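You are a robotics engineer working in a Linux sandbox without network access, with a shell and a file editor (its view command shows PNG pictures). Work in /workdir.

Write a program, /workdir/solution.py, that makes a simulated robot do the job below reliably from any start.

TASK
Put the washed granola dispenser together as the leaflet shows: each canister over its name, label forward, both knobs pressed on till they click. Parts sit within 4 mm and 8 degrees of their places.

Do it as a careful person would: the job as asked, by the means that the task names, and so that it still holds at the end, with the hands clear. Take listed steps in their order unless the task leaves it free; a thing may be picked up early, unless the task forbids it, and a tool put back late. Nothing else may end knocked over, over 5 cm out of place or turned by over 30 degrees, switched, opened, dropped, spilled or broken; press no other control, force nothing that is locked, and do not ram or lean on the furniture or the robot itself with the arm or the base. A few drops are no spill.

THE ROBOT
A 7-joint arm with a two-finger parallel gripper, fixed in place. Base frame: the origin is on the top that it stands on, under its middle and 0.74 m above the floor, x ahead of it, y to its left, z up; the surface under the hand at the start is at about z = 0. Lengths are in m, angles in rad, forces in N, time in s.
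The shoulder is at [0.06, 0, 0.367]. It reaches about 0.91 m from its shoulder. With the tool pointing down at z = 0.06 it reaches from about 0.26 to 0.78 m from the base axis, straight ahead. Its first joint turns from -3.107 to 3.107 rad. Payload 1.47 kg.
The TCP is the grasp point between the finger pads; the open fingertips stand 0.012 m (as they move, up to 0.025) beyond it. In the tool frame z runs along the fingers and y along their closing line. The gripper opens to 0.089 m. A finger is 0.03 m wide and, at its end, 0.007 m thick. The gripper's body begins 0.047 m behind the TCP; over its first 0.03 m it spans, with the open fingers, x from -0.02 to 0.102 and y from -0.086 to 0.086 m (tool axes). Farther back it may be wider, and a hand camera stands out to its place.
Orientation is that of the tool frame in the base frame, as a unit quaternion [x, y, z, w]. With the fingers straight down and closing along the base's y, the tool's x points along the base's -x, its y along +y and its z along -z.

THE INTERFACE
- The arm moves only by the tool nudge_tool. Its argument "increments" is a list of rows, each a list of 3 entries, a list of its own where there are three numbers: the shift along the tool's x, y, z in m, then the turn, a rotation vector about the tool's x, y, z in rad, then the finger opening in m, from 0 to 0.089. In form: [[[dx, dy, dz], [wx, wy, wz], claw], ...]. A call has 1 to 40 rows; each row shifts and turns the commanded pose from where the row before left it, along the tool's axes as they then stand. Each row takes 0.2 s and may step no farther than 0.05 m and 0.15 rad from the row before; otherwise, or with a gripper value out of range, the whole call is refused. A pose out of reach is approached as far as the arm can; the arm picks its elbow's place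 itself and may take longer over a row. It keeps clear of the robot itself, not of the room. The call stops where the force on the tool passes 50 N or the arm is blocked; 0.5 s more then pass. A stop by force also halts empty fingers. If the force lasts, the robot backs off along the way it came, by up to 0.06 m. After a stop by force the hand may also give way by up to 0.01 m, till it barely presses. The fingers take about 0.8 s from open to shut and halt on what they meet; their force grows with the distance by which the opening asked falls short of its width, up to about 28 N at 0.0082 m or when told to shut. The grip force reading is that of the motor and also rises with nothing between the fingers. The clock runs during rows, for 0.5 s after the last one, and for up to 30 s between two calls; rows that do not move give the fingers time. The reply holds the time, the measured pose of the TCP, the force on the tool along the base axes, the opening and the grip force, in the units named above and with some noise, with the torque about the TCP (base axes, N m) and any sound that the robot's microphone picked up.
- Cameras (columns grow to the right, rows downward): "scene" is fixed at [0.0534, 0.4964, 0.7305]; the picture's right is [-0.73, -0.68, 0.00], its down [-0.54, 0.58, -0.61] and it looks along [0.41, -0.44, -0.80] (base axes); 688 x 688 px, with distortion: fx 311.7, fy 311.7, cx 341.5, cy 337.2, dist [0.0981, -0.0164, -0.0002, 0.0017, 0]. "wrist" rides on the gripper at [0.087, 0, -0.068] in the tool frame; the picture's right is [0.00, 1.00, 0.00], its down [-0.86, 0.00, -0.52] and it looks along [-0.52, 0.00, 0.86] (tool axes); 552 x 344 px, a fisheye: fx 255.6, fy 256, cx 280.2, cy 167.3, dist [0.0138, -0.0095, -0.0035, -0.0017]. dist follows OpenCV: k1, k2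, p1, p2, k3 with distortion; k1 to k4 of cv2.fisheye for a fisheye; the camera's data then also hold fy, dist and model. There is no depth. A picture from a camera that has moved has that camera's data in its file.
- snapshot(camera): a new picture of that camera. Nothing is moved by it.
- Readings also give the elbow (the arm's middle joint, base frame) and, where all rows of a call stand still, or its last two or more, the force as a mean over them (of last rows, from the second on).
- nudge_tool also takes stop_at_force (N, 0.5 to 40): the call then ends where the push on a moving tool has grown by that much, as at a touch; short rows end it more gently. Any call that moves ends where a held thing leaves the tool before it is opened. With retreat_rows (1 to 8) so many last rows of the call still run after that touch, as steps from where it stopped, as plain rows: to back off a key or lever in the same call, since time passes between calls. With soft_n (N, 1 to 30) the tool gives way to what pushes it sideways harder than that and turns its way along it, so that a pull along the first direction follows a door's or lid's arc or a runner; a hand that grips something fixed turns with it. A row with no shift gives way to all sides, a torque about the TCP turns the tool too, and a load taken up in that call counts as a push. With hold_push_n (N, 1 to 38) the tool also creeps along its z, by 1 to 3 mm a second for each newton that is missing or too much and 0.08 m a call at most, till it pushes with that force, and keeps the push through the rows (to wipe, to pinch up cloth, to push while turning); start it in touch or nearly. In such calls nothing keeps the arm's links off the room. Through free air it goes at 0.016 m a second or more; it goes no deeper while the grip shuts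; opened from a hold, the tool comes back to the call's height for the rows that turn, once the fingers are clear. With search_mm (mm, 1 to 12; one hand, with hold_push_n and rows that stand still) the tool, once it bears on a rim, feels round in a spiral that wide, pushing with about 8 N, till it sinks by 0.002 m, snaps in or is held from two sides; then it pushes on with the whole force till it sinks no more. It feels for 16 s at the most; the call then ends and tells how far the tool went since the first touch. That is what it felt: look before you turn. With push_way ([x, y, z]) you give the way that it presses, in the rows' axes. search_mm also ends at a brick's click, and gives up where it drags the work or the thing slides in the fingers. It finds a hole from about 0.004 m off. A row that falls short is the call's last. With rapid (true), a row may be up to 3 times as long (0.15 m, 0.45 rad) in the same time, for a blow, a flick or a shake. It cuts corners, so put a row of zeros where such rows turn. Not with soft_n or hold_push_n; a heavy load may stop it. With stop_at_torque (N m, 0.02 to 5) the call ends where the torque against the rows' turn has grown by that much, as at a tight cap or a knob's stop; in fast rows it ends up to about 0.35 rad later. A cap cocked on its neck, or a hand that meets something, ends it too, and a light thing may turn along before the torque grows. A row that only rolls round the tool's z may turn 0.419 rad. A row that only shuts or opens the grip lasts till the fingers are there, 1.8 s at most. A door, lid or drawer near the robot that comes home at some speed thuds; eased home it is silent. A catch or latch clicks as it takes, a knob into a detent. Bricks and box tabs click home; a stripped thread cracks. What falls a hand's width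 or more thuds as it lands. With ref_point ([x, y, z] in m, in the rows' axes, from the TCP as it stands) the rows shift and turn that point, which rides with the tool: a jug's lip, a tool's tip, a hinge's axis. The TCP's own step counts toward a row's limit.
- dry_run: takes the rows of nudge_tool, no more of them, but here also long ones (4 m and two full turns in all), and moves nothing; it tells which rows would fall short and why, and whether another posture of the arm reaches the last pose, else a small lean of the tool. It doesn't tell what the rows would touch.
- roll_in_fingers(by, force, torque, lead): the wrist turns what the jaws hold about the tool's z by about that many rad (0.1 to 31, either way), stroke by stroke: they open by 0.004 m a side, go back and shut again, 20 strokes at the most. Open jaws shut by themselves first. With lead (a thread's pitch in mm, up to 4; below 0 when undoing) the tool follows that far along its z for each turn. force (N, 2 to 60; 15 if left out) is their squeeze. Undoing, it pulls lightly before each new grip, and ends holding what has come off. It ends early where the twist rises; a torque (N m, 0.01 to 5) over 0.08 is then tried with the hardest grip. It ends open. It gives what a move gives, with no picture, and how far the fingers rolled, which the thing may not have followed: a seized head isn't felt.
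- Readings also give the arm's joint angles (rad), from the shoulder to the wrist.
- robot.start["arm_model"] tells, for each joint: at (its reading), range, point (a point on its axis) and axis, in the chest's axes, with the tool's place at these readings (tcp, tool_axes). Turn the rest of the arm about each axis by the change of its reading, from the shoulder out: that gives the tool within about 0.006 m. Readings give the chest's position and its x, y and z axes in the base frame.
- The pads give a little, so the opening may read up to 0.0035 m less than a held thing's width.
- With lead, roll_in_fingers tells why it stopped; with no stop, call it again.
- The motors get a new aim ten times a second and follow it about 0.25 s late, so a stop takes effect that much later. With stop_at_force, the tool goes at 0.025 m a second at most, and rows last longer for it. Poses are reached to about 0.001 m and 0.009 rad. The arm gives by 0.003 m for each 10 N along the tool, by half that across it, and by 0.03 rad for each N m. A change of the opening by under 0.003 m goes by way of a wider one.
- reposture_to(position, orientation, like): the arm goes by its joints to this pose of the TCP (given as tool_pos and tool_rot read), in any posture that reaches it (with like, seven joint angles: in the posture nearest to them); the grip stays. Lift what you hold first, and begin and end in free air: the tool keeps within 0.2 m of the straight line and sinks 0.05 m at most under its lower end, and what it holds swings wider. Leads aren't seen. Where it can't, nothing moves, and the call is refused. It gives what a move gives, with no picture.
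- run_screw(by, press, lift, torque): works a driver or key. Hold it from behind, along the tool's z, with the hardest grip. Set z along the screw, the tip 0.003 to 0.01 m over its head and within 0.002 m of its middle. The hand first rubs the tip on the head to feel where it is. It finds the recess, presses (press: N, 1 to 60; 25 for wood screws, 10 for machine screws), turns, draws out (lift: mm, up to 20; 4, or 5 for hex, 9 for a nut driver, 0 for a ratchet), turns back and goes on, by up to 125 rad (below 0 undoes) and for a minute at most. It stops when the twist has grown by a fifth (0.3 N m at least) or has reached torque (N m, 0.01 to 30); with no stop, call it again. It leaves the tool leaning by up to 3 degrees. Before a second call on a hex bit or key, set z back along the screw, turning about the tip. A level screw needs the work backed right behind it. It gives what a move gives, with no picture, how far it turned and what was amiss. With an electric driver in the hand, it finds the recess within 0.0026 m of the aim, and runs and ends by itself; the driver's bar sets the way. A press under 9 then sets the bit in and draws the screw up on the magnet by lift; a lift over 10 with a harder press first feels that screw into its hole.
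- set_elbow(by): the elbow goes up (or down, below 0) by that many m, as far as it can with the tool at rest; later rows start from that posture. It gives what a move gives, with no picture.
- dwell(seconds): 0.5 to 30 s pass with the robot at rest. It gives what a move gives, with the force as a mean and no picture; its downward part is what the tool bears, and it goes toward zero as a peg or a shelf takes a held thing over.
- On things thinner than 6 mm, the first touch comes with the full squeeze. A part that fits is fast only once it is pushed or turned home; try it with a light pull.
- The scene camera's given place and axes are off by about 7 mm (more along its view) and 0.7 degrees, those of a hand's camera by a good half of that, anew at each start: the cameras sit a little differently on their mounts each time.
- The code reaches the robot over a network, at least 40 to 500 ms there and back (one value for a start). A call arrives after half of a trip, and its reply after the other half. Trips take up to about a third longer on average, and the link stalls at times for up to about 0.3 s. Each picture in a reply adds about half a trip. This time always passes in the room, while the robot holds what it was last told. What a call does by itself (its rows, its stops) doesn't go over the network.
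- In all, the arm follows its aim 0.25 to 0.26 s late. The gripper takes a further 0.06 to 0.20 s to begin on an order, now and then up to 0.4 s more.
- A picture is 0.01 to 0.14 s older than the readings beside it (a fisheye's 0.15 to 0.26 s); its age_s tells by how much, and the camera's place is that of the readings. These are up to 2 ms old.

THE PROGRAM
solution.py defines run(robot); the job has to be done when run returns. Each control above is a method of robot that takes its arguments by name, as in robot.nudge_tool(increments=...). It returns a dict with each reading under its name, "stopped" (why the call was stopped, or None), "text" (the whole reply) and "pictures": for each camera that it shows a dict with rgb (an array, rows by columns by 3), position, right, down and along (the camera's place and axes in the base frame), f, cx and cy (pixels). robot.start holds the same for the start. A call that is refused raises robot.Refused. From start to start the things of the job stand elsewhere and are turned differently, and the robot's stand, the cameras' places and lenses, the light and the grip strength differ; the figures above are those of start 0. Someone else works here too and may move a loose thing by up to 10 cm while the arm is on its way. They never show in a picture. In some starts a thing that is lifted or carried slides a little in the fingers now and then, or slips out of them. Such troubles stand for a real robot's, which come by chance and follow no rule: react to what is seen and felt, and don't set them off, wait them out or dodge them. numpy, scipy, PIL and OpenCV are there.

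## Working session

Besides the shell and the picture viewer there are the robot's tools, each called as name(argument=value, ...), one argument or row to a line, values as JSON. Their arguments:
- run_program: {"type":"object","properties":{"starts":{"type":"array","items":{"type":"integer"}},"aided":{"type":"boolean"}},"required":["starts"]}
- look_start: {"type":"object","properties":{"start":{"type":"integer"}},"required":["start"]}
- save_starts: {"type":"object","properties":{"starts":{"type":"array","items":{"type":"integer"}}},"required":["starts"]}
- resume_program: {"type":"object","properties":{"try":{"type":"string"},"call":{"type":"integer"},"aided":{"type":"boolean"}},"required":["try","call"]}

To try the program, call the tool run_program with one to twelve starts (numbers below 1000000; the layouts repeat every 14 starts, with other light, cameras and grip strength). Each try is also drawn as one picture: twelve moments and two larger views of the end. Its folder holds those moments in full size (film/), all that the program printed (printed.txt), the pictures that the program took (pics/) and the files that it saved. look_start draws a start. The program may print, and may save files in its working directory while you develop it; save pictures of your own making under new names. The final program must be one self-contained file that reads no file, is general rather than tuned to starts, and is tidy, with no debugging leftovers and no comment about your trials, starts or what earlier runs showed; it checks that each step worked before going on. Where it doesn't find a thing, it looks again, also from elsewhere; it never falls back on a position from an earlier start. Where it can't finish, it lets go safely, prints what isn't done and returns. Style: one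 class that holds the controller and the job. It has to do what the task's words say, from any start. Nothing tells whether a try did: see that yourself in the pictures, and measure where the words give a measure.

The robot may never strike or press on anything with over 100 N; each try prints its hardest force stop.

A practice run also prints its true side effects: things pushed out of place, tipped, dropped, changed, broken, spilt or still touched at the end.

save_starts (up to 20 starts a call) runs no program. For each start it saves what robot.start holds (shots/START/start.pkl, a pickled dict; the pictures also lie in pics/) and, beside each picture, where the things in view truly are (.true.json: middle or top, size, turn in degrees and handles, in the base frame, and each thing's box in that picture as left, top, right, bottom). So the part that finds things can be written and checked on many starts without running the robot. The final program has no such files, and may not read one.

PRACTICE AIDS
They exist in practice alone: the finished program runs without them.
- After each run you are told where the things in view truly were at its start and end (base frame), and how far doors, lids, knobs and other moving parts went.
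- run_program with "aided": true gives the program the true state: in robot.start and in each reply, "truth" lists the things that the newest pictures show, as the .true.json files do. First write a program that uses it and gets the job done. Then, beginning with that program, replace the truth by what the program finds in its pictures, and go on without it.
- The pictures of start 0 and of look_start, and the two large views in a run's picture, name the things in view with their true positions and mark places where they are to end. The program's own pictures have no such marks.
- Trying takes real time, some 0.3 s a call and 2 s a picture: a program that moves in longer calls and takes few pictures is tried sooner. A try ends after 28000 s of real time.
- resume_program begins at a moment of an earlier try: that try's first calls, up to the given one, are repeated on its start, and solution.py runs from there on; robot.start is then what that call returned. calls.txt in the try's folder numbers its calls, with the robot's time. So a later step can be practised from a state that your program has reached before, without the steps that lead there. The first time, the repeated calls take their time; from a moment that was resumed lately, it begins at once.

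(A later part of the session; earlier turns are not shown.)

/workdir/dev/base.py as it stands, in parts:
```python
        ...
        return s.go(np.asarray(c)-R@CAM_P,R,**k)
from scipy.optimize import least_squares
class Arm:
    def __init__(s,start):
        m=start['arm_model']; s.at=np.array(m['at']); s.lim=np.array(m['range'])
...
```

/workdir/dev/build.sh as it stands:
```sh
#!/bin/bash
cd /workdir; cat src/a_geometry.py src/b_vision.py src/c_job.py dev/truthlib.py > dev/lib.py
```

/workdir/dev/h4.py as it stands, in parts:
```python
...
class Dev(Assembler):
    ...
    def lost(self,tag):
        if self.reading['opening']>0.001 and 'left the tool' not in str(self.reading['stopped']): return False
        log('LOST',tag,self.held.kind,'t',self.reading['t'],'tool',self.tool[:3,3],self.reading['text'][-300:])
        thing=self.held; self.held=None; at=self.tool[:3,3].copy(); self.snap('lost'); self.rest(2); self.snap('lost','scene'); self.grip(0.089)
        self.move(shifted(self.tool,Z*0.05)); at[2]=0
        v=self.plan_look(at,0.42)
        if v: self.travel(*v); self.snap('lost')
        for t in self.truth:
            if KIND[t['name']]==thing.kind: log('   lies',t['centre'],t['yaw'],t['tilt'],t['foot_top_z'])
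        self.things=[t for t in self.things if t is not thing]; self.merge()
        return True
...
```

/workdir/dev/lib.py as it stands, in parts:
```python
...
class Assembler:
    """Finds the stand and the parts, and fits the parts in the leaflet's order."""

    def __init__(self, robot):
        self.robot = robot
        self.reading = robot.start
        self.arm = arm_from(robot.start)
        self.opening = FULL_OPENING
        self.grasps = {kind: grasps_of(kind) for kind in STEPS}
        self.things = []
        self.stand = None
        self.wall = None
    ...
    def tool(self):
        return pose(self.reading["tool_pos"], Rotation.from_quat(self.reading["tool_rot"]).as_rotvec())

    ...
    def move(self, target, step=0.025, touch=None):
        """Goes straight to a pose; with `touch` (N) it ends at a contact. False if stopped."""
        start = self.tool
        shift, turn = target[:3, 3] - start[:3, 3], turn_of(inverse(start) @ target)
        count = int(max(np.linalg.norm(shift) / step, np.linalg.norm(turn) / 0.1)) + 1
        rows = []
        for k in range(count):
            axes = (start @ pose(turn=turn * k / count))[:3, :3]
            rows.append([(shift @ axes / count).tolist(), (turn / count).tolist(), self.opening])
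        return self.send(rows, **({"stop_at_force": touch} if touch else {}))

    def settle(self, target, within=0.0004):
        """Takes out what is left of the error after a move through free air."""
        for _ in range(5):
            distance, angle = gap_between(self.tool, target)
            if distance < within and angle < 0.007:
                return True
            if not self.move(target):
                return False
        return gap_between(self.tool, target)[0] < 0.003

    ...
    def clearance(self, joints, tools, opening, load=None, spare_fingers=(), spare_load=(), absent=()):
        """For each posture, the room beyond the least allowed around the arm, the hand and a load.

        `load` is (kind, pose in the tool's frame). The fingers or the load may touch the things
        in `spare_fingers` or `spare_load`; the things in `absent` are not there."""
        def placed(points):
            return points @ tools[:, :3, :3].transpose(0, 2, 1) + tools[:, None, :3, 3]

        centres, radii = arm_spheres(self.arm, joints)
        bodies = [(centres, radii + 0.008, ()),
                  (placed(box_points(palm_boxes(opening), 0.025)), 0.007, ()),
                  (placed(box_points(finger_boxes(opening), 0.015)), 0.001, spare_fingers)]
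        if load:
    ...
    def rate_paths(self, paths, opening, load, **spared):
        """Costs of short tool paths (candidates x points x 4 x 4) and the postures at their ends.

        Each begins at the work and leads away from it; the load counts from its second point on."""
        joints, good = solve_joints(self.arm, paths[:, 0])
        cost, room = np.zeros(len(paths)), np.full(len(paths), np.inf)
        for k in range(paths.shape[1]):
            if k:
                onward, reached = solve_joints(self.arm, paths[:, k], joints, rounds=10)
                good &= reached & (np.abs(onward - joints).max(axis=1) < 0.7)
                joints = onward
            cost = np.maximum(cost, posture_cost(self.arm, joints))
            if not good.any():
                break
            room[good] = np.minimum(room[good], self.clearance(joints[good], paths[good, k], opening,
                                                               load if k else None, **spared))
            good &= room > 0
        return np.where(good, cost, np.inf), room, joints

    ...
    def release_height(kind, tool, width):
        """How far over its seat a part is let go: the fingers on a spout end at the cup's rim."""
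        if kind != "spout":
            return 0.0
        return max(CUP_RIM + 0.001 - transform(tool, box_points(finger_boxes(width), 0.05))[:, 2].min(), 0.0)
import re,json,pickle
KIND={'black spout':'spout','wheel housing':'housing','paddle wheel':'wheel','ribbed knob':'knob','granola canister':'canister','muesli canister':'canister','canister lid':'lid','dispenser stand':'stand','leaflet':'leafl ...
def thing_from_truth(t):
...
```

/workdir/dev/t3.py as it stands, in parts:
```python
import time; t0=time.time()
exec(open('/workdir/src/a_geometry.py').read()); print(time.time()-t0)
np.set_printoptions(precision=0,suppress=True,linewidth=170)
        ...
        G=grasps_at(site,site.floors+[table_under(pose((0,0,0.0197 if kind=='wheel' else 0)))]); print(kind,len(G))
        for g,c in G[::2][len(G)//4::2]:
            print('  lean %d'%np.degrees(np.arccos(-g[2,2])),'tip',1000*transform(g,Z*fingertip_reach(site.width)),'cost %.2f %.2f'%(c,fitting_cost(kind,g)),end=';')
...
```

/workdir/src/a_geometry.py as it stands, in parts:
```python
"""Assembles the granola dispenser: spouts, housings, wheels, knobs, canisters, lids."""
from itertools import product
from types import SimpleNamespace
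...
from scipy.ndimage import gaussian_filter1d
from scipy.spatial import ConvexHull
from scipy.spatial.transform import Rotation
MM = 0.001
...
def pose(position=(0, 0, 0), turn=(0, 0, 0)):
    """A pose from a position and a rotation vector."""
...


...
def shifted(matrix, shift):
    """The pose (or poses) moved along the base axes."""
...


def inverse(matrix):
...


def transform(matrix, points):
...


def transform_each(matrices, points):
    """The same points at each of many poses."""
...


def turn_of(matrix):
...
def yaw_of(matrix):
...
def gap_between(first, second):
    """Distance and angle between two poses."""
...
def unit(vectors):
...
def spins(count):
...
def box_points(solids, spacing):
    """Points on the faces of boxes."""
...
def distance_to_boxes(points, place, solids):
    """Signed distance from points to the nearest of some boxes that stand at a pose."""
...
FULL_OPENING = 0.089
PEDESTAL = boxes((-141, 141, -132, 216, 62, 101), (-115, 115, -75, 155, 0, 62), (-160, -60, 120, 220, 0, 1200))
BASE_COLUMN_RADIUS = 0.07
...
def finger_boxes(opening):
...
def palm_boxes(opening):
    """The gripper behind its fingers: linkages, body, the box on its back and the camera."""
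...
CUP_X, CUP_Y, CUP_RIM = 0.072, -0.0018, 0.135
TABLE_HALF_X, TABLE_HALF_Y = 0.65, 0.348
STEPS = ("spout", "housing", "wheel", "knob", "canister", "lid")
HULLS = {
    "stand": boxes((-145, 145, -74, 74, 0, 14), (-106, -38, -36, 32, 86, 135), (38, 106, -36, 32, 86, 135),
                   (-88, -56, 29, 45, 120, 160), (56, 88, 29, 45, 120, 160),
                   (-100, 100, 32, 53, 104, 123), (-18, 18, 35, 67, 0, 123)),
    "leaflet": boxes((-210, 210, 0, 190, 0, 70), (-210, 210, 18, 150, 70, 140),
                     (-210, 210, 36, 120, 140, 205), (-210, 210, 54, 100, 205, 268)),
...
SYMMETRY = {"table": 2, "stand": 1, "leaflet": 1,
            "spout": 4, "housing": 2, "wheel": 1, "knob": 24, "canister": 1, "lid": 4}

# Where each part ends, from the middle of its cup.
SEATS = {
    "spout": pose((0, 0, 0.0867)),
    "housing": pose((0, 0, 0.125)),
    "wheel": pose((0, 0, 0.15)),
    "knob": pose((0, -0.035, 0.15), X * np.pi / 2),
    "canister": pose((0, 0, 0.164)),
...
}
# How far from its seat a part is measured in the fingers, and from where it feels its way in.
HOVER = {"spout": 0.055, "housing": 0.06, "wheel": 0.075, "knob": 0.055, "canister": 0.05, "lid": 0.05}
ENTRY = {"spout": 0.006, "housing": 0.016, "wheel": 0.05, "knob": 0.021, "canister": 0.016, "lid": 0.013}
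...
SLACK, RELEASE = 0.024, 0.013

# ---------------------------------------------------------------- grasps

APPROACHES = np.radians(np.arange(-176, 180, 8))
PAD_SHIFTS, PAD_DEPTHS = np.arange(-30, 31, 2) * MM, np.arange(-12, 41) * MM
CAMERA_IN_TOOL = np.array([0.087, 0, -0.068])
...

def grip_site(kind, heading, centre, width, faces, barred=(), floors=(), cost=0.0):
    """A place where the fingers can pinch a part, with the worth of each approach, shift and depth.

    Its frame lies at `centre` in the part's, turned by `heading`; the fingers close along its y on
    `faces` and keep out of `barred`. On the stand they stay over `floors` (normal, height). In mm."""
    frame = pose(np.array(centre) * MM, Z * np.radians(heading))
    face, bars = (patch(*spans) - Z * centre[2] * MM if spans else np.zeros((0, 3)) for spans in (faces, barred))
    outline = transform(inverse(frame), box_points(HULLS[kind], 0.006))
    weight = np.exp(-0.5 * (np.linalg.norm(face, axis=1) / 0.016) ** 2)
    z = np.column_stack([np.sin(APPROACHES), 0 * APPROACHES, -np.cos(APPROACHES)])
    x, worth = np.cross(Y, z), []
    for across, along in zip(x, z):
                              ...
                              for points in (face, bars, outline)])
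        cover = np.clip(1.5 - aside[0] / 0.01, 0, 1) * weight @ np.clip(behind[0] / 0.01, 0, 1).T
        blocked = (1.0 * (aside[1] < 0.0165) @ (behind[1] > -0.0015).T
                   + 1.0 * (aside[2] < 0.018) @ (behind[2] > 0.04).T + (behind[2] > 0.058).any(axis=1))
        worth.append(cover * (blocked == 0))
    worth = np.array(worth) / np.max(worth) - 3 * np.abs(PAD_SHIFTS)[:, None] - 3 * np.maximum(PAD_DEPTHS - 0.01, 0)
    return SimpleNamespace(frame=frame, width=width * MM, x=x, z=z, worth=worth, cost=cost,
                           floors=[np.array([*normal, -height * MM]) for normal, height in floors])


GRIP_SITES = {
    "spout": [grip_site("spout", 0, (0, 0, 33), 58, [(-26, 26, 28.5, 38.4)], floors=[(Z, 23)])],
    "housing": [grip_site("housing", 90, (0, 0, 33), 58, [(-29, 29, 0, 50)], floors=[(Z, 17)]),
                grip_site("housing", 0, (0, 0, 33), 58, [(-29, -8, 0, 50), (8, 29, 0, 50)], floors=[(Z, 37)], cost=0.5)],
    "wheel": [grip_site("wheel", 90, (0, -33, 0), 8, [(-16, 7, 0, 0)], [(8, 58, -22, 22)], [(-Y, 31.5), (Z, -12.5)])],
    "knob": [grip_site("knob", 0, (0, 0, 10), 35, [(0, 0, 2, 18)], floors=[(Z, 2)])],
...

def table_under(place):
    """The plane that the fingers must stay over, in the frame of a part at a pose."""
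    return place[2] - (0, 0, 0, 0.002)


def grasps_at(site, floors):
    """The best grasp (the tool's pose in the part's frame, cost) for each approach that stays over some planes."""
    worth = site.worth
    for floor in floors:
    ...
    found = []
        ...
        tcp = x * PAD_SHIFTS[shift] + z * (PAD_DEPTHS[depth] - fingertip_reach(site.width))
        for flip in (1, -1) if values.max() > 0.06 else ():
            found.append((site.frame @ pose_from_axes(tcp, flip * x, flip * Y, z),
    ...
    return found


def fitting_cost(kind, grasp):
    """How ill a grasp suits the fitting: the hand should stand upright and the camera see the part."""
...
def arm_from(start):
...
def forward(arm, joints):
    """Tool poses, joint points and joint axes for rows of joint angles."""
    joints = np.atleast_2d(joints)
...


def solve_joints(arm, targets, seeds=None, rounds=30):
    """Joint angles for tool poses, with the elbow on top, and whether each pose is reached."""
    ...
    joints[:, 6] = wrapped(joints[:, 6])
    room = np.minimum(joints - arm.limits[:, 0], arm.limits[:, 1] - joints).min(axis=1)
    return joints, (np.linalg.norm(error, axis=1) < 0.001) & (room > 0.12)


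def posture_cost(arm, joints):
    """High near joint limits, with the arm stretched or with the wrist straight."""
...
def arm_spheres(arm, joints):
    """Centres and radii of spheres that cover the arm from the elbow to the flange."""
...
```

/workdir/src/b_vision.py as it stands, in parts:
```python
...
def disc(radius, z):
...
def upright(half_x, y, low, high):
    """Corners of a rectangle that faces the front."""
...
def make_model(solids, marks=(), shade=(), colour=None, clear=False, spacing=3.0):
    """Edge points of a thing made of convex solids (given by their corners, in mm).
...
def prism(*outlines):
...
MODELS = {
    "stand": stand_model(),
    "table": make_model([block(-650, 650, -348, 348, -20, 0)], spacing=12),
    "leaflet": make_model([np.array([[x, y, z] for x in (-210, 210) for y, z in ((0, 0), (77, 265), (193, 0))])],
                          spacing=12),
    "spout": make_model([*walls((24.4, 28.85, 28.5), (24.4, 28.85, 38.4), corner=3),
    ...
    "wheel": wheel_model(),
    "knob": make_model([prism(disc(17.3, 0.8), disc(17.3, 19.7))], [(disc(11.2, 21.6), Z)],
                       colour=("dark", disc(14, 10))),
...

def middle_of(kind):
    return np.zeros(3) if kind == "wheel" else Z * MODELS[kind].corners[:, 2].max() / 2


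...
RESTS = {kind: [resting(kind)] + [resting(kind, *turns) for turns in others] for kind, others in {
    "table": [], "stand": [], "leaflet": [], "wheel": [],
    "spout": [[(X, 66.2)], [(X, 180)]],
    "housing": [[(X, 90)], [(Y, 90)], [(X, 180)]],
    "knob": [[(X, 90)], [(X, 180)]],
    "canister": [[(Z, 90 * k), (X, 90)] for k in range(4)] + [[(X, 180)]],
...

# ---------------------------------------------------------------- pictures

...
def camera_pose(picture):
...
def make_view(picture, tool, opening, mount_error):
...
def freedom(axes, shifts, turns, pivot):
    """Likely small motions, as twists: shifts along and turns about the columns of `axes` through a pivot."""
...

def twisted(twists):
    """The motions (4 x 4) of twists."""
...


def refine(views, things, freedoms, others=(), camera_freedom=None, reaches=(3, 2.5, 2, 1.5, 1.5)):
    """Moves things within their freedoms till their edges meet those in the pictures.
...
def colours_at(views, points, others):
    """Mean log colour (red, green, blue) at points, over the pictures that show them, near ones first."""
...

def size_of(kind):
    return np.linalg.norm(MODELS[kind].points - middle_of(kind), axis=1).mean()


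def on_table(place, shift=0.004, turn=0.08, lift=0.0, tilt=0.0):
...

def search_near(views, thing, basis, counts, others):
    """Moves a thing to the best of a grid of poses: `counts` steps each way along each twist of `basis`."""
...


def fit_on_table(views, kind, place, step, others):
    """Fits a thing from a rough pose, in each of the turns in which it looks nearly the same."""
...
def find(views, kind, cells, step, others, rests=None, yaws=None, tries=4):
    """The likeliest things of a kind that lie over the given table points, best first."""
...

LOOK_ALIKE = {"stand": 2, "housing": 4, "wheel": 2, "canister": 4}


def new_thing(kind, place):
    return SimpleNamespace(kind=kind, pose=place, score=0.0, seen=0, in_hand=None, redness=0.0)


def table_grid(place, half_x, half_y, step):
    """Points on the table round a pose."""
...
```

```bash
cd /workdir; python - <<'E'
s=open('src/a_geometry.py').read()
s=s.replace('''        cover = np.clip(1.5 - aside[0] / 0.01, 0, 1) * weight @ np.clip(behind[0] / 0.01, 0, 1).T
''','''        cover = inside_pad(0.015 - aside[0]) * weight @ inside_pad(behind[0]).T
''')
s=s.replace('''def grip_site(''','''def inside_pad(distance):
    """The worth of a point at a distance from the pad's edge: it should stay on the pad if it slides."""
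    return np.interp(distance, [0, 0.001, 0.01], [0, 0.35, 1])


def grip_site(''')
open('src/a_geometry.py','w').write(s)
E
sed -i 's/G\[::2\]\[len(G)\/\/4::2\]/(G[::2] if kind=="wheel" else G[::2][len(G)\/\/4::2][:5])/' dev/t3.py; python dev/t3.py | sed 's/np.float64//g'
```

```text
1.3119711875915527
spout 58
  lean 0 tip [ 0.  0. 23.] cost 0.18 0.00;  lean 15 tip [ 2.  0. 27.] cost 0.50 0.12;  lean 32 tip [ 6.  0. 31.] cost 0.93 1.10;  lean 48 tip [ 8.  0. 34.] cost 1.12 2.70;  lean 64 tip [11.  0. 37.] cost 0.83 4.64;
housing 58
  lean 0 tip [ 0.  0. 17.] cost 0.07 0.00;  lean 15 tip [ 0.  6. 21.] cost 0.16 0.15;  lean 32 tip [ 0. 10. 25.] cost 0.22 1.43;  lean 48 tip [ 0.  5. 28.] cost 0.29 3.10;  lean 64 tip [ 0.  6. 32.] cost 0.33 4.96;
housing 50
  lean 0 tip [14.  0. 37.] cost 2.38 0.00;  lean 15 tip [-4.  0. 41.] cost 2.78 0.12;  lean 32 tip [-3.  0. 45.] cost 3.00 0.97;  lean 48 tip [-2.  0. 48.] cost 3.11 2.47;  lean 64 tip [-4.  0. 50.] cost 3.01 4.31;
wheel 32
  lean 15 tip [ -0. -58.  -8.] cost 2.05 8.03;  lean 7 tip [ -0. -53. -10.] cost 1.06 8.00;  lean 0 tip [ -0. -47. -10.] cost 0.36 8.04;  lean 7 tip [ -0. -48. -10.] cost 0.74 8.00;  lean 15 tip [ -0. -47.  -8.] cost 1.12 8.03;  lean 24 tip [ -0. -46.  -6.] cost 1.41 8.14;  lean 32 tip [ -0. -45.  -4.] cost 1.93 8.33;  lean 40 tip [ -0. -44.  -3.] cost 2.16 8.60;  lean 48 tip [ -0. -41.  -0.] cost 2.09 8.95;  lean 56 tip [ -0. -40.   0.] cost 1.81 9.37;  lean 64 tip [ -0. -38.   3.] cost 1.70 9.87;  lean 72 tip [ -0. -36.   3.] cost 1.20 10.45;  lean 80 tip [ -0. -35.   2.] cost 0.70 11.11;  lean 88 tip [  0. -33.   4.] cost 0.41 11.84;  lean 96 tip [ -0. -34.   8.] cost 0.68 4.65;  lean 104 tip [ -0. -35.  14.] cost 1.45 5.55;
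knob 58
  lean 0 tip [0. 0. 2.] cost 0.21 0.61;  lean 15 tip [5. 0. 6.] cost 0.56 0.99;  lean 32 tip [ 9.  0. 10.] cost 0.79 1.46;  lean 48 tip [11.  0. 13.] cost 0.87 2.00;  lean 64 tip [12.  0. 15.] cost 0.73 2.57;
canister 34
  lean 0 tip [ 0. 51. 95.] cost 0.00 0.00;  lean 15 tip [  7.  51. 101.] cost 0.06 0.12;  lean 32 tip [ 10.  51. 109.] cost 0.20 0.47;  lean 48 tip [ 11.  51. 119.] cost 0.73 1.61;  lean 64 tip [  8.  51. 132.] cost 2.17 3.02;
lid 50
  lean 0 tip [ 0.  0. 14.] cost 0.00 0.00;  lean 15 tip [ 5.  0. 18.] cost 0.18 0.12;  lean 32 tip [ 9.  0. 22.] cost 0.35 1.17;  lean 48 tip [10.  0. 26.] cost 0.55 2.79;  lean 64 tip [14.  0. 27.] cost 0.44 4.80;
[(4, (1.56)), (11, (2.02)), (20, (2.36)), (27, (2.55)), (68, (2.61)), (76, (2.3)), (84, (1.85)), (92, (1.79)), (100, (2.63)), (100, (2.63)), (92, (1.79)), (84, (1.85)), (76, (2.3)), (68, (2.61)), (27, (2.55)), (20, (2.36)), (11, (2.02)), (4, (1.56))]
```

```bash
cd /workdir; python - <<'E'
s=open('src/a_geometry.py').read()
s=s.replace('''    worth = np.array(worth) / np.max(worth) - 3 * np.abs(PAD_SHIFTS)[:, None] - 3 * np.maximum(PAD_DEPTHS - 0.01, 0)
''','''    worth = np.array(worth) * (1 - 5 * np.abs(PAD_SHIFTS)[:, None] - 4 * np.maximum(PAD_DEPTHS - 0.01, 0))
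''').replace("x=x, z=z, worth=worth, cost=cost,","x=x, z=z, worth=worth / worth.max(), cost=cost,")
s=s.replace("values.max() > 0.06","values.max() > 0.04").replace("(behind[2] > 0.04).T","(behind[2] > 0.036).T")
s=s.replace('"canister": 0.05, "lid": 0.05}','"canister": 0.06, "lid": 0.05}')
s=s.replace('''def table_under(place):
    """The plane that the fingers must stay over, in the frame of a part at a pose."""
    return place[2] - (0, 0, 0, 0.002)''','''def level_under(place, height=0.0):
    """The plane just over a level surface, in the frame of a part at a pose."""
    return place[2] - (0, 0, 0, height + 0.002)''')
s=s.replace('''# Where each part ends, from the middle of its cup.''','''HULL_POINTS = {kind: box_points(hull, 0.015) for kind, hull in HULLS.items()}

# Where each part ends, from the middle of its cup, and the part whose place it follows.''')
s=s.replace('''# How far from its seat a part is measured''','''SUPPORTS = {"wheel": "housing", "knob": "housing", "canister": "housing", "lid": "canister"}
# How far from its seat a part is measured''')
s=s.replace('''

# ---------------------------------------------------------------- grasps
''','''# Where a part is tried, in turn, when it meets the rim of its seat.
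PROBES = [np.zeros(3)] * 2 + [radius * spin[:3, 0] for radius, count in ((0.0011, 6), (0.0022, 8)) for spin in spins(count)]


def nearest_twin(kind, place, like):
    """Of the poses that a part's symmetry makes the same, the one most like another pose."""
    return min((place @ spin for spin in spins(SYMMETRY[kind])), key=lambda twin: gap_between(twin, like)[1])


def misfit(kind, place, seat):
    """Distance and angle between a part and its seat; wheels and knobs may stand at any turn."""
    distance, angle = gap_between(nearest_twin(kind, place, seat), seat)
    axis = {"wheel": 1, "knob": 2}.get(kind)
    return distance, angle if axis is None else np.arccos(np.clip(place[:3, axis] @ seat[:3, axis], -1, 1))


def room_between(first, second):
    """The gap between two things; below 0 if they overlap."""
    return min(distance_to_boxes(transform(a.pose, HULL_POINTS[a.kind]), b.pose, HULLS[b.kind]).min()
               for a, b in ((first, second), (second, first)))


def without(things, *gone):
    return [thing for thing in things if not any(thing is other for other in gone)]


# ---------------------------------------------------------------- grasps
''')
s=s.replace('from itertools import product','import re\nfrom itertools import product').replace("from scipy.spatial import ConvexHull","from scipy.optimize import least_squares\nfrom scipy.sparse.csgraph import dijkstra\nfrom scipy.spatial import ConvexHull")
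open('src/a_geometry.py','w').write(s)

s=open('src/b_vision.py').read()
s=s.replace('"spout": [[(X, 66.2)], [(X, 180)]]','"spout": [[(Y, 66.2)], [(Y, 180)]]').replace('"knob": [[(X, 90)], [(X, 180)]]','"knob": [[(Y, 90)], [(Y, 180)]]')
s=s.replace('"leaflet": [], "wheel": [],','"leaflet": [],\n    "wheel": [[(X, -73.2)]],')
s=s.replace('''make_model([prism(disc(17.3, 0.8), disc(17.3, 19.7))], [(disc(11.2, 21.6), Z)],''','''make_model([prism(disc(17.2, 0.8), disc(17.2, 18.8))], [(disc(11.2, 21.2), Z)],''')
s=s.replace('''LOOK_ALIKE = {"stand": 2, "housing": 4, "wheel": 2, "canister": 4}


def new_thing(kind, place):
    return SimpleNamespace(kind=kind, pose=place, score=0.0, seen=0, in_hand=None, redness=0.0)


''','''def calibrate(views, stand, others):
    """Fits the stand and the camera's true seat on the hand to the pictures, and gives that seat's error."""
    corners, sightings = box_points(HULLS["stand"][:3], 1), []
    for view in views:
        seen = new_thing("stand", stand.pose)
        search_near([view], seen, on_table(seen.pose, 0.0025, 0.015, lift=0.005), (6, 6, 3, 0, 0, 2), others)
        refine([view], [seen], [on_table(seen.pose, lift=0.004, tilt=0.01)], others)
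        if seen.score > 0.5 and seen.seen > 400:
            sightings.append((view.camera, transform(inverse(view.camera) @ seen.pose, corners)))

    def gaps(amounts):
        error, place = twisted(amounts[:6] @ CAMERA_PLAY), twisted(amounts[6:] @ on_table(stand.pose)) @ stand.pose
        misses = [transform(camera @ error, points) - transform(place, corners) for camera, points in sightings]
        return np.concatenate([np.ravel(misses) / 0.004, amounts])

    best = least_squares(gaps, np.zeros(12), loss="soft_l1").x
    stand.pose = twisted(best[6:] @ on_table(stand.pose)) @ stand.pose
    for view in views:
        view.camera = view.camera @ twisted(best[:6] @ CAMERA_PLAY)
    refine(views, [stand], [on_table(stand.pose)], others, CAMERA_PLAY, reaches=(3, 3, 2.5, 2, 1.5, 1.5))
    return inverse(views[0].given) @ views[0].camera


def redness(views, points, others):
    red, green, _ = colours_at(views, points, others)
    return red - green


''')
s=s.replace('''def size_of(kind):''','''def new_thing(kind, place):
    return SimpleNamespace(kind=kind, pose=place, score=0.0, seen=0, moves=0)


def size_of(kind):''')
s=s.replace('''def twisted(twists):''','''CAMERA_PLAY = freedom(np.eye(3), [0.005] * 3, [0.008] * 3, np.zeros(3))


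def twisted(twists):''')
s=s.replace('''def middle_of(kind):''','''# In how many turns a thing looks nearly the same, and the score that it mostly gets when it is there.
LOOK_ALIKE = {"stand": 2, "housing": 4, "wheel": 2, "canister": 4}
USUAL_SCORE = {"table": 0.5, "stand": 0.75, "leaflet": 0.5,
               "spout": 0.55, "housing": 0.65, "wheel": 0.7, "knob": 0.68, "canister": 0.52, "lid": 0.72}


def middle_of(kind):''')
s=s.replace('''def search_near(''','''def likeness(thing):
    """About 1 for a thing that is there, under 0.6 for one that is not."""
    return thing.score / USUAL_SCORE[thing.kind]


def search_near(''')
open('src/b_vision.py','w').write(s)
E
cat > src/c_job.py <<'E'


# ---------------------------------------------------------------- the controller and the job

class Assembler:
    """Finds the stand and the parts, and fits the parts in the leaflet's order.

    A step that goes wrong raises RuntimeError; the job then takes stock and tries again."""

    def __init__(self, robot):
        self.robot = robot
        self.reading = robot.start
        self.arm = arm_from(robot.start)
        self.opening = FULL_OPENING
        self.mount = inverse(self.tool) @ camera_pose(robot.start["pictures"]["wrist"])
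        self.mount_error = np.eye(4)
        self.random = np.random.default_rng(0)
        self.unexplored_height = HULLS["leaflet"][..., 2].max()
        self.table = self.stand = self.held = None
        self.things = []
        self.fitted = {}
        self.red_side = None
        self.clicked = False
        self.lost_at = []
        self.mirages = []
        self.tried_grasps = []

    # ---- moving

    @property
    def tool(self):
        return pose(self.reading["tool_pos"], Rotation.from_quat(self.reading["tool_rot"]).as_rotvec())

    @property
    def joints(self):
        return np.array(self.reading["joint angles"])

    def heed(self, reading):
        """Keeps a reply, and checks that a held part is still there. False if the call was stopped."""
        self.reading = reading
        self.clicked |= bool(re.search(r"heard:.*(snap|click)", reading["text"]))
        if self.held and "left the tool" in str(reading["stopped"]):
            self.reading = self.robot.nudge_tool(increments=[[[0, 0, 0], [0, 0, 0], 0]] * 3)
        if self.held and self.reading["opening"] < 0.4 * self.held.site.width:
            lost, self.held = self.held, None
            self.forget(lost, self.tool)
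            raise RuntimeError(f"the {lost.kind} slipped out of the fingers")
        return not reading["stopped"]

    def send(self, rows, **options):
        return all(self.heed(self.robot.nudge_tool(increments=rows[first:first + 40], **options))
                   for first in range(0, len(rows), 40))

    def move(self, target, step=0.02, touch=None):
        """Goes straight to a pose; with `touch` (N) it ends at a contact. False if stopped."""
        start = self.tool
        shift, turn = target[:3, 3] - start[:3, 3], turn_of(inverse(start) @ target)
        count = int(max(np.linalg.norm(shift) / step, np.linalg.norm(turn) / min(0.12, 8 * step))) + 1
        rows = []
        for k in range(count):
            axes = (start @ pose(turn=turn * k / count))[:3, :3]
            rows.append([(shift @ axes / count).tolist(), (turn / count).tolist(), self.opening])
        return self.send(rows, **({"stop_at_force": touch} if touch else {}))

    def feel_way(self, target, step=0.004):
        """Goes to a pose where things are close; False if something is in the way."""
        return self.move(target, step, touch=4) or self.move(target, 0.001, touch=4)

    def settle(self, target):
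        """Takes out what is left of the error after a move through free air."""
        for _ in range(4):
            distance, angle = gap_between(self.tool, target)
            if distance < 0.0004 and angle < 0.004:
                break
            self.move(target, 0.004)

    def grip(self, opening):
        self.opening = float(np.clip(opening, 0, FULL_OPENING))
        self.send([[[0, 0, 0], [0, 0, 0], self.opening]] * 3)

    def travel(self, route, target):
        """Goes through postures to a pose."""
        if route is None:
            raise RuntimeError("there is no clear way")
        for first, second in zip(route, route[1:]):
            for count in range(1, 9):
                shares = np.linspace(0, 1, 2 * count + 1)[:, None]
                places = forward(self.arm, first + shares * (second - first))[0][:, :3, 3]
                if np.linalg.norm(places[1::2] - (places[:-1:2] + places[2::2]) / 2, axis=1).max() < 0.035:
                    break
            for k in range(1, count + 1):
                posture = first + (second - first) * k / count
                tool = target if k == count and second is route[-1] else forward(self.arm, posture)[0][0]
                try:
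                    arrived = self.heed(self.robot.reposture_to(
                        position=tool[:3, 3].tolist(), like=posture.tolist(),
                        orientation=Rotation.from_matrix(tool[:3, :3]).as_quat().tolist()))
                except self.robot.Refused:
                    arrived = self.move(tool)
                if not arrived or gap_between(self.tool, tool)[0] > 0.015:
                    raise RuntimeError("the arm was stopped on its way")

    # ---- planning

    def clearance(self, joints, tools, opening, load=None, spare_fingers=(), spare_load=(), absent=()):
        """For each posture, the room beyond the least allowed around the arm, the hand and a load.

        `load` is (kind, pose or poses in the tool's frame). The fingers or the load may touch the table
        and the things in `spare_fingers` or `spare_load`; the things in `absent` are not there."""
        centres, radii = arm_spheres(self.arm, joints)
        bodies = [(centres, radii + 0.008, ()),
                  (transform_each(tools, box_points(palm_boxes(opening), 0.025)), 0.006, ()),
                  (transform_each(tools, box_points(finger_boxes(opening), 0.015)), 0.001, spare_fingers)]
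        if load:
            bodies.append((transform_each(tools @ load[1], HULL_POINTS[load[0]]), 0.003, spare_load))
        room = np.full(len(tools), 0.05)
        for points, margin, spared in bodies:
            column = np.linalg.norm(points[..., :2] - self.arm.points[0, :2], axis=-1) - BASE_COLUMN_RADIUS
            distance = np.minimum(np.maximum(column, points[..., 2] - 0.44),
                                  points[..., 2] - self.unexplored_height + (0.02 if spared else 0))
            if self.table:
                distance = np.minimum(distance, TABLE_HALF_Y - transform(inverse(self.table.pose), points)[..., 1])
            middles = points.mean(axis=1)
            spread = np.linalg.norm(points[0] - middles[0], axis=1).max() + 2 * np.max(margin) + 0.05
            for place, hull in [(np.eye(4), PEDESTAL)] + [
                    (thing.pose, HULLS[thing.kind]) for thing in without(self.things, self.held, *spared, *absent)]:
                near = distance_to_boxes(middles, place, hull) < spread
                if near.any():
                    distance[near] = np.minimum(distance[near], distance_to_boxes(points[near], place, hull))
            room = np.minimum(room, (distance - margin).min(axis=1))
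        return room

    def route_to(self, goal):
        """Postures that lead to the posture `goal`: a short way with room to spare, or None."""
        def survey_postures(joints):
            tools = forward(self.arm, joints)[0]
            return tools, self.clearance(joints, tools, max(self.opening, self.reading["opening"]), load)

        def penalty(first, second):
            path = np.linspace(first, second, int(np.abs(second - first).max() / 0.04) + 3)
            tools, room = survey_postures(path)
            from_ends = np.linalg.norm(tools[:, None, :3, 3] - ends[:, :3, 3], axis=2)
            wanted = np.minimum((np.minimum(end_room, 0.03) - 0.004 + 0.2 * from_ends).min(axis=1), 0.03)
            if (room < np.minimum(wanted, 0.008)).any():
                return np.inf
            overhang = -self.table_margin((tools @ load[1])[:, :3, 3]).min() if load else -1
            return 150 * max((wanted - room).max(), 0) + 20 * max(overhang + 0.03, 0)

        pair = np.array([self.joints, goal])
        load = (self.held.kind, self.held.in_hand) if self.held else None
        ends, end_room = survey_postures(pair)
        if penalty(*pair) < 0.2:
            return list(pair)
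        steps = [Z * 0.05, Z * 0.12, Z * 0.2]
        lifted = [shifted(end, step) for end in ends for step in (*steps, -0.06 * end[:3, 2], -0.12 * end[:3, 2])]
        lifted, reached = solve_joints(self.arm, np.array(lifted), np.repeat(pair, len(lifted) // 2, axis=0))
        shares = np.clip(self.random.uniform(-0.3, 1.3, (400, 1)), 0, 1)
        scatter = self.random.normal(size=(400, 7)) * (0.3, 0.3, 0, 0.3, 0.3, 0.4, 0.2) - (0, 0.25, 0, 0, 0, 0, 0)
        nodes = np.vstack([lifted[reached], pair[0] + shares * (pair[1] - pair[0]) + scatter])
        tools, room = survey_postures(nodes)
        usable = ((room > 0.015) & (joint_room(self.arm, nodes).min(axis=1) > 0.1) & (nodes[:, 3] > 0.4)
                  & (nodes[:, 3] < max(*pair[:, 3], 2.3)) & (tools[:, 2, 2] < ends[:, 2, 2].max() + 0.3))
        nodes = np.vstack([pair, nodes[usable][:150]])
        lengths = 0.4 + np.linalg.norm((nodes[:, None] - nodes) * (1, 1.5, 1, 1, 0.5, 0.5, 0.2), axis=2)
        checked = np.zeros(lengths.shape, bool)
        for _ in range(600):
            before, order = dijkstra(lengths, indices=1, return_predecessors=True)[1], [0]
            if before[0] < 0:
                break
            while order[-1] != 1:
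                order.append(before[order[-1]])
            open_legs = [(a, b) for a, b in zip(order, order[1:]) if not checked[a, b]]
            if not open_legs:
                return list(nodes[order])
            a, b = open_legs[-1]
            lengths[a, b] = lengths[b, a] = lengths[a, b] + penalty(nodes[a], nodes[b])
            checked[a, b] = checked[b, a] = True
        return None

    def rate_paths(self, paths, opening, load=None, **spared):
        """Costs of short tool paths (candidates x points x 4 x 4) and the postures at their ends.

        Each begins at the work and leads away from it; the load counts from its second point on."""
        joints, good = solve_joints(self.arm, paths[:, 0])
        cost, room = np.zeros(len(paths)), np.full(len(paths), np.inf)
        for k in range(paths.shape[1]):
            if k and good.any():
                onward, reached = solve_joints(self.arm, paths[good, k], joints[good], rounds=10)
                reached &= np.abs(onward - joints[good]).max(axis=1) < 0.7
                joints[good] = onward
                good[good] = reached
            if not good.any():
                break
            carried = (load[0], np.broadcast_to(load[1], (len(paths), 4, 4))[good]) if load and k else None
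            cost = np.maximum(cost, posture_cost(self.arm, joints))
            room[good] = np.minimum(room[good], self.clearance(joints[good], paths[good, k], opening, carried, **spared))
            good &= room > 0
        return np.where(good, cost + 1.5 * np.clip(1 - room / 0.012, 0, 1) ** 2, np.inf), joints

    def plan_look(self, point, distance, slants, avoid):
        """The easiest pose and posture in which the hand camera faces a point, away from other viewpoints."""
        cameras, cost = [], []
        for slant in slants:
            for bearing, roll in product(spins(8 if slant else 1), spins(8)):
                turn = bearing @ pose(turn=X * (np.pi + slant)) @ roll
                cameras.append(shifted(turn, point - distance * turn[:3, 2]))
                cost.append(3 * abs(slant - slants[0]))
        cameras = np.array(cameras)
        tools = cameras @ inverse(self.mount)
        rated, joints = self.rate_paths(tools[:, None], self.opening)
        cost = (cost + rated + 0.25 * np.abs(joints - self.joints).sum(axis=1) + 2 * (1 + tools[:, 2, 2])
                + 3 * (self.clearance(joints, tools, self.opening) < 0.03))
        for view in avoid:
            apart = np.linalg.norm(cameras[:, :3, 3] - view.camera[:3, 3], axis=1)
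            cost += 8 * np.maximum(1 - apart / (0.6 * distance), 0)
        best = cost.argmin()
        return SimpleNamespace(cost=cost[best], tool=tools[best], joints=joints[best])

    def rate_table_work(self, thing, tools, in_hand, width):
        """For tool poses that take a part or set it down: the cost, the best way out and the posture at its end."""
        back = -tools[:, None, :3, 2]
        ways = np.concatenate([np.broadcast_to(Z, back.shape), back, unit(back * (1, 1, 0) + 0.25 * Z)], axis=1)
        paths = np.tile(tools[:, None, None], (1, 3, 5, 1, 1))
        paths[:, :, 1:, :3, 3] += Z * 0.012 + ways[:, :, None] * np.array([0, 0.03, 0.06, 0.09])[:, None]
        in_hand = np.repeat(np.broadcast_to(in_hand, tools.shape), 3, axis=0)
        around = [self.stand, *self.fitted.values()] if thing is not self.held and self.on_stand(thing) else []
        cost, joints = self.rate_paths(paths.reshape(-1, 5, 4, 4), min(width + SLACK, FULL_OPENING), (thing.kind, in_hand),
                                       spare_fingers=[thing], spare_load=[thing, *around],
                                       absent=[thing] if thing is self.held else [])
        cost = cost.reshape(-1, 3) + (0, 0.05, 1)
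        best = np.arange(len(tools)), cost.argmin(axis=1)
        return cost[best], paths[best], joints.reshape(-1, 3, 7)[best]

    def plan_grasp(self, thing, floors_at, grasp_cost, onward_cost):
        """The cheapest way to take a part, counting what is to be done with it; None if there is none."""
        best, height = SimpleNamespace(cost=np.inf), self.level_at(thing)
        for site in GRIP_SITES[thing.kind]:
            options = [SimpleNamespace(site=site, place=place, in_hand=inverse(grasp), cost=cost + grasp_cost(grasp))
                       for place in thing.pose @ np.array(spins(SYMMETRY[thing.kind]))
                       for grasp, cost in grasps_at(site, [*floors_at(site), level_under(place, height)])]
            options, onward = sorted(options, key=lambda option: option.cost), {}
            while options and options[0].cost < best.cost:
                batch, options = options[:60], options[60:]
                tools = np.array([option.place @ inverse(option.in_hand) for option in batch])
                rated = self.rate_table_work(thing, tools, [option.in_hand for option in batch], site.width)
                for option, cost, option.path, option.joints in zip(batch, *rated):
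                    gaps = [gap_between(option.path[0], tried) for tried in self.tried_grasps]
                    option.cost += cost + sum(distance < 0.015 and angle < 0.3 for distance, angle in gaps)
                for option in sorted(batch, key=lambda option: option.cost):
                    if option.cost < best.cost:
                        key = option.in_hand.tobytes()
                        if key not in onward:
                            onward[key] = onward_cost(option.in_hand, site.width)
                        option.cost += onward[key]
                        best = min(best, option, key=lambda option: option.cost)
        return best if np.isfinite(best.cost) else None

    def plan_fit(self, kind, side, in_hand, width, absent=()):
        """The best way to bring a held part to its seat: its cost, the symmetry used, the hover pose."""
        seat, turns = self.seat(kind, side), np.array(spins(SYMMETRY[kind]))
        tools = seat @ turns @ inverse(in_hand)
        first = self.release_height(kind, tools[0], width) + 0.002
        paths = np.stack([shifted(tools, seat[:3, 2] * (first + d)) for d in (0, 0.03, HOVER[kind])], axis=1)
        stack = [self.stand] + [part for (_, at), part in self.fitted.items() if at == side]
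        inside = [self.fitted["housing", side]] if kind == "wheel" else []
        cost, joints = self.rate_paths(paths, width + RELEASE, (kind, in_hand),
                                       spare_fingers=inside, spare_load=stack, absent=absent)
        if kind == "knob":
            cost += 2 * np.abs(tools[:, 2, 1]) + (1 + tools[:, 2, 2])
        best = cost.argmin()
        return SimpleNamespace(cost=cost[best], spin=turns[best], hover=paths[best, -1], joints=joints[best])

    def plan_take_and_fit(self, thing, side):
        return self.plan_grasp(thing, lambda site: site.floors, lambda grasp: fitting_cost(thing.kind, grasp),
                               lambda in_hand, width: self.plan_fit(thing.kind, side, in_hand, width, [thing]).cost)

    def free_spots(self, thing):
        """A few places on the table, with their costs, where a part has room and is easy to take again."""
        cells = table_grid(self.table.pose, TABLE_HALF_X, TABLE_HALF_Y, 0.02)
        size = np.linalg.norm(HULL_POINTS[thing.kind][:, :2], axis=1).max()
        room = np.minimum(self.table_margin(cells), distance_to_boxes(cells + Z * 0.07, np.eye(4), PEDESTAL)) - 0.03
        for other in without(self.things, thing):
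            tall = transform(other.pose, HULL_POINTS[other.kind])[:, 2].max() > 0.07
            room = np.minimum(room, distance_to_boxes(cells + Z * 0.03, other.pose, HULLS[other.kind]) - 0.03 * tall)
        radius = np.linalg.norm(cells, axis=1)
        cost = (3 * np.clip(1 - (room - size) / 0.06, 0, 2) ** 2 + 15 * np.maximum(np.abs(radius - 0.48) - 0.1, 0)
                + 2 * np.linalg.norm(cells - thing.pose[:3, 3], axis=1))
        cost[(room < size) | (np.linalg.norm((cells - thing.pose[:3, 3])[:, :2], axis=1) < 0.04 * thing.moves)] = np.inf
        spots = []
        while len(spots) < 4 and np.isfinite(cost.min()):
            spots.append((cells[cost.argmin()], cost.min()))
            cost[np.linalg.norm(cells - spots[-1][0], axis=1) < 0.07] = np.inf
        return spots

    def plan_put(self, thing, rest, in_hand, width, spots):
        """The best way to set a held part down so that it lies like `rest`."""
        if not spots:
            return SimpleNamespace(cost=np.inf)
        places = np.array([shifted(spin @ rest, spot) for spot, _ in spots for spin in spins(12)])
        cost, paths, joints = self.rate_table_work(thing, places @ inverse(in_hand), in_hand, width)
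        cost += np.repeat([extra for _, extra in spots], 12) + 0.1 * np.abs(joints - self.joints).sum(axis=1)
        if thing.kind == "wheel":
            cost += 1 - places[:, :3, 1] @ self.stand.pose[:3, 1]
        best = cost.argmin()
        return SimpleNamespace(cost=cost[best], place=places[best], path=paths[best], joints=joints[best])

    def plan_move(self, thing):
        """A way to take a part so that it can be set down in the open, upright or nearer to it."""
        spots = self.free_spots(thing)
        for rest in sorted(RESTS[thing.kind], key=lambda rest: -rest[2, 2]):
            if rest[2, 2] > min(thing.pose[2, 2] + 0.3, 0.99):
                plan = self.plan_grasp(thing, lambda site: [level_under(rest)], lambda grasp: 1 + (rest @ grasp)[2, 2],
                                       lambda in_hand, width: self.plan_put(thing, rest, in_hand, width, spots).cost)
                if plan:
                    return plan
        return None

    # ---- what is known

    def loose(self):
        return [thing for thing in without(self.things, *self.fitted.values()) if thing.kind in STEPS]

    def missing(self):
        return [kind for kind in STEPS if sum(thing.kind == kind for thing in self.things) < 2]

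    def forget(self, thing, last_place):
        self.things = without(self.things, thing)
        self.lost_at.append(last_place[:3, 3] * (1, 1, 0))

    def table_margin(self, points):
        """How far inside the table's edge points lie."""
        return ((TABLE_HALF_X, TABLE_HALF_Y) - np.abs(transform(inverse(self.table.pose), points)[:, :2])).min(axis=1)

    def on_stand(self, thing):
        return transform(thing.pose, HULL_POINTS[thing.kind])[:, 2].min() > 0.07

    def level_at(self, thing):
        """The height of what the fingers would meet beside a part."""
        lowest = transform(thing.pose, MODELS[thing.kind].corners)[:, 2].min()
        return CUP_RIM if self.on_stand(thing) else max(lowest, 0.0)

    def seat(self, kind, side):
        """Where a part is to end; its z points back along the way in."""
        support = self.fitted.get((SUPPORTS.get(kind), side))
        if support:
            return support.pose @ inverse(SEATS[support.kind]) @ SEATS[kind]
        return self.stand.pose @ pose((side * CUP_X, CUP_Y, 0)) @ SEATS[kind]

    @staticmethod
    def release_height(kind, tool, width):
        """How far over its seat a part is let go: the fingers on a spout end at the cup's rim."""
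        if kind != "spout":
            return 0.0
        return max(CUP_RIM + 0.001 - transform(tool, box_points(finger_boxes(width), 0.05))[:, 2].min(), 0.0)

    # ---- looking

    def look(self):
        self.heed(self.robot.dwell(seconds=0.5))
        picture = self.robot.snapshot(camera="wrist")["pictures"]["wrist"]
        return make_view(picture, self.tool, self.reading["opening"], self.mount_error)

    def look_at(self, point, distance, slants=(0, 0.3, 0.6), avoid=()):
        """A list with a new picture of a point, or an empty one if the camera can't get there."""
        plan = self.plan_look(point, distance, slants, avoid)
        route = self.route_to(plan.joints) if np.isfinite(plan.cost) else None
        if route is None:
            return []
        self.travel(route, plan.tool)
        return [self.look()]

    def find_stand(self):
        """Looks all round from high up till the stand is seen, and gives the pictures."""
        cells = table_grid(np.eye(4), 0.85, 0.85, 0.008)
        cells = cells[np.abs(np.linalg.norm(cells, axis=1) - 0.55) < 0.3]
        place, views, guesses = self.tool[:3, 3], [], []
        self.move(shifted(self.tool, Z * max(0.36 - place[2], 0)))
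        for swing in (0, -0.5, 0.5):
            bearing = np.arctan2(place[1], place[0]) + swing
            above = np.array([0.4 * np.cos(bearing), 0.4 * np.sin(bearing), 0.41])
            self.move(shifted(self.tool, above - self.tool[:3, 3]))
            for angle in np.array([3, 1, -1, -3]) * np.copysign(np.pi / 4, self.joints[6]):
                self.move(self.tool @ pose(turn=Z * (angle - self.joints[6])))
                views.append(self.look())
                guesses += find(views[-1:], "stand", cells, 0.008, [], tries=2)
            stand = max(guesses, key=lambda guess: guess.score * min(guess.seen, 1000), default=None)
            if stand and likeness(stand) > 0.7:
                self.mount_error = calibrate(views, stand, [])
                self.stand = fit_on_table(views, "stand", stand.pose, 0.003, [])
                self.things = [self.stand]
                return views
        raise RuntimeError("the stand is nowhere to be seen")

    def find_furniture(self, views):
        """Finds the table, whose far edge meets the wall, and the leaflet on it."""
        yaws = yaw_of(self.stand.pose) + np.array([-0.3, 0.3])
        cells = table_grid(self.stand.pose, 0.2, 0.2, 0.008)
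        self.table = find(views, "table", cells, 0.008, self.things, yaws=yaws, tries=2)[0]
        cells = table_grid(self.table.pose, TABLE_HALF_X, TABLE_HALF_Y, 0.008)
        leaflets = find(views, "leaflet", cells, 0.008, [self.stand], yaws=yaws, tries=3)
        self.things = [self.stand] + [leaflet for leaflet in leaflets[:1] if likeness(leaflet) > 0.6]

    def sweep_table(self, again, seen):
        """Pictures that cover the table; with `again` from closer by and aslant, away from those `seen`."""
        places = ([(x, y) for x in (-0.45, -0.15, 0.15, 0.45) for y in (-0.2, 0.15)] if again
                  else [(0, -0.19), (-0.3, -0.17), (-0.3, 0.07), (0, 0.09), (0.3, 0.07), (0.3, -0.17)])
        views = []
        for point in self.lost_at + [transform(self.table.pose, (x, y, 0)) for x, y in places]:
            radius = np.linalg.norm(point)
            point = point * np.clip(radius, 0.2 if again else 0.33, 0.8 if again else 0.75) / radius
            views += self.look_at(point, 0.36, (0.6, 0.3, 0.9), seen + views) if again else self.look_at(point, 0.45)
        return views

    def free_cells(self, cells, others):
        """Those of some points on the table where a part could lie."""
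        room = np.minimum(self.table_margin(cells), distance_to_boxes(cells + Z * 0.03, np.eye(4), PEDESTAL))
        for other in others:
            room = np.minimum(room, distance_to_boxes(cells + Z * 0.015, other.pose, HULLS[other.kind]) - 0.01
                              if other.kind != "stand" else distance_to_boxes(cells + Z * 0.005, other.pose, HULLS["stand"]))
        return cells[(room > 0.002) & (np.linalg.norm(cells, axis=1) < 0.95)]

    def gather(self, views, fallen):
        """Adds the missing parts that the pictures show; with `fallen` they may lie in any way."""
        def credit(thing):
            doubts = sum(np.linalg.norm(thing.pose[:3, 3] - place) < 0.015 for place in self.mirages)
            return likeness(thing) * 0.8 ** doubts

        cells = self.free_cells(table_grid(self.table.pose, TABLE_HALF_X, TABLE_HALF_Y, 0.006), self.things)
        if fallen:
            cells = np.vstack([cells, table_grid(self.stand.pose, 0.135, 0.063, 0.006) + Z * 0.0125])
        found = [thing for kind in self.missing()
                 for thing in find(views, kind, cells, 0.006, self.things, RESTS[kind] if fallen else None)]
        for thing in sorted(found, key=credit, reverse=True):
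            if (credit(thing) > 0.6 and thing.kind in self.missing()
                    and all(room_between(thing, other) > -0.008 for other in self.things)):
                if thing.kind == "canister":
                    thing.redness = redness(views, transform(thing.pose, MODELS["canister"].colour[1] * MM), self.things)
                self.things.append(thing)

    def survey(self):
        """Finds the table, the stand with its names, and the parts."""
        views = self.find_stand()
        self.find_furniture(views)
        swept = self.sweep_table(False, [])
        views += swept
        self.mount_error = calibrate(views, self.stand, [])
        self.find_furniture(views)
        self.unexplored_height = HULLS["canister"][..., 2].max()
        middle, close = transform(self.stand.pose, (0, 0, 0.11)), []
        for distance, slant in ((0.3, 0.75), (0.24, 0.5), (0.24, 0.5), (0.24, 0.5), (0.24, 0.5)):
            close += self.look_at(middle, distance, (slant, 0.3), close)
        self.mount_error = calibrate(views + close, self.stand, [])
        if likeness(self.stand) < 0.6:
            raise RuntimeError("the stand does not look as it should")
        self.red_side = max((-1, 1), key=lambda side: redness(
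            views + close, transform(self.stand.pose, (upright(22, -36, 106, 123) + X * side * CUP_X / MM) * MM), self.things))
        self.gather(swept + close[:2], fallen=False)
        if self.missing():
            self.gather(swept + self.sweep_table(True, swept), fallen=False)
        self.unexplored_height = 0.0

    def search(self):
        """Looks over the table for parts that are missing, and checks that the others lie as they did."""
        views = []
        for again in (False, True):
            views += self.sweep_table(again, views)
            self.follow_stand(views)
            for thing in self.loose():
                others = without(self.things, thing)
                refine(views, [thing], [on_table(thing.pose, 0.002, 0.03)], others)
                if thing.seen > 40 and likeness(thing) < 0.55:
                    self.things = others
            self.gather(views, fallen=True)
            if not self.missing():
                break
        self.lost_at = []

    def follow_stand(self, views):
        """Checks where the stand is; if it has been moved, all that is on it moves along."""
        others = without(self.things, self.stand, *self.fitted.values())
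        stand = new_thing("stand", self.stand.pose)
        refine(views, [stand], [on_table(stand.pose, 0.001, 0.01)], [*others, *self.fitted.values()])
        if stand.seen > 300 and likeness(stand) < 0.6:
            yaws = yaw_of(stand.pose) + np.array([-0.4, 0.4])
            guesses = find(views, "stand", table_grid(stand.pose, 0.12, 0.12, 0.004), 0.004, others, yaws=yaws, tries=2)
            stand = max([stand] + [guess for guess in guesses if likeness(guess) > 0.7], key=likeness)
        change = stand.pose @ inverse(self.stand.pose)
        if gap_between(stand.pose, self.stand.pose)[0] > 0.0015 and likeness(stand) > 0.6:
            for thing in (self.stand, *self.fitted.values()):
                thing.pose = change @ thing.pose

    def follow_part(self, thing):
        """Looks where a loose part lies now, and gives the change of its pose; None if it is not in sight."""
        view, others = self.look(), without(self.things, thing)
        here = new_thing(thing.kind, thing.pose)
        search_near([view], here, on_table(here.pose, 0.001, 0.001 / size_of(here.kind)), (3, 3, 0, 0, 0, 2), others)
        refine([view], [here], [on_table(here.pose, 0.002, 0.05)], others)
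        rest = shifted(thing.pose, -transform(thing.pose, middle_of(thing.kind)) * (1, 1, 0))
        cells = self.free_cells(table_grid(thing.pose, 0.12, 0.12, 0.004), others)
        best = max([here, *find([view], thing.kind, cells, 0.004, others, [rest], tries=3)],
                   key=lambda guess: likeness(guess) + 0.12 * (guess is here))
        if likeness(best) < (0.55 if best is here else 0.7):
            self.mirages.append(thing.pose[:3, 3])
            self.forget(thing, thing.pose)
            return None
        before, thing.pose = thing.pose, nearest_twin(thing.kind, best.pose, thing.pose)
        return thing.pose @ inverse(before)

    def has_slid(self, view, margin, adopt):
        """Measures how the held part sits in the fingers; a slide counts if it fits better by `margin`."""
        thing, others = self.held, without(self.things, self.held)
        steady, slid = (new_thing(thing.kind, view.tool @ thing.as_gripped) for _ in range(2))
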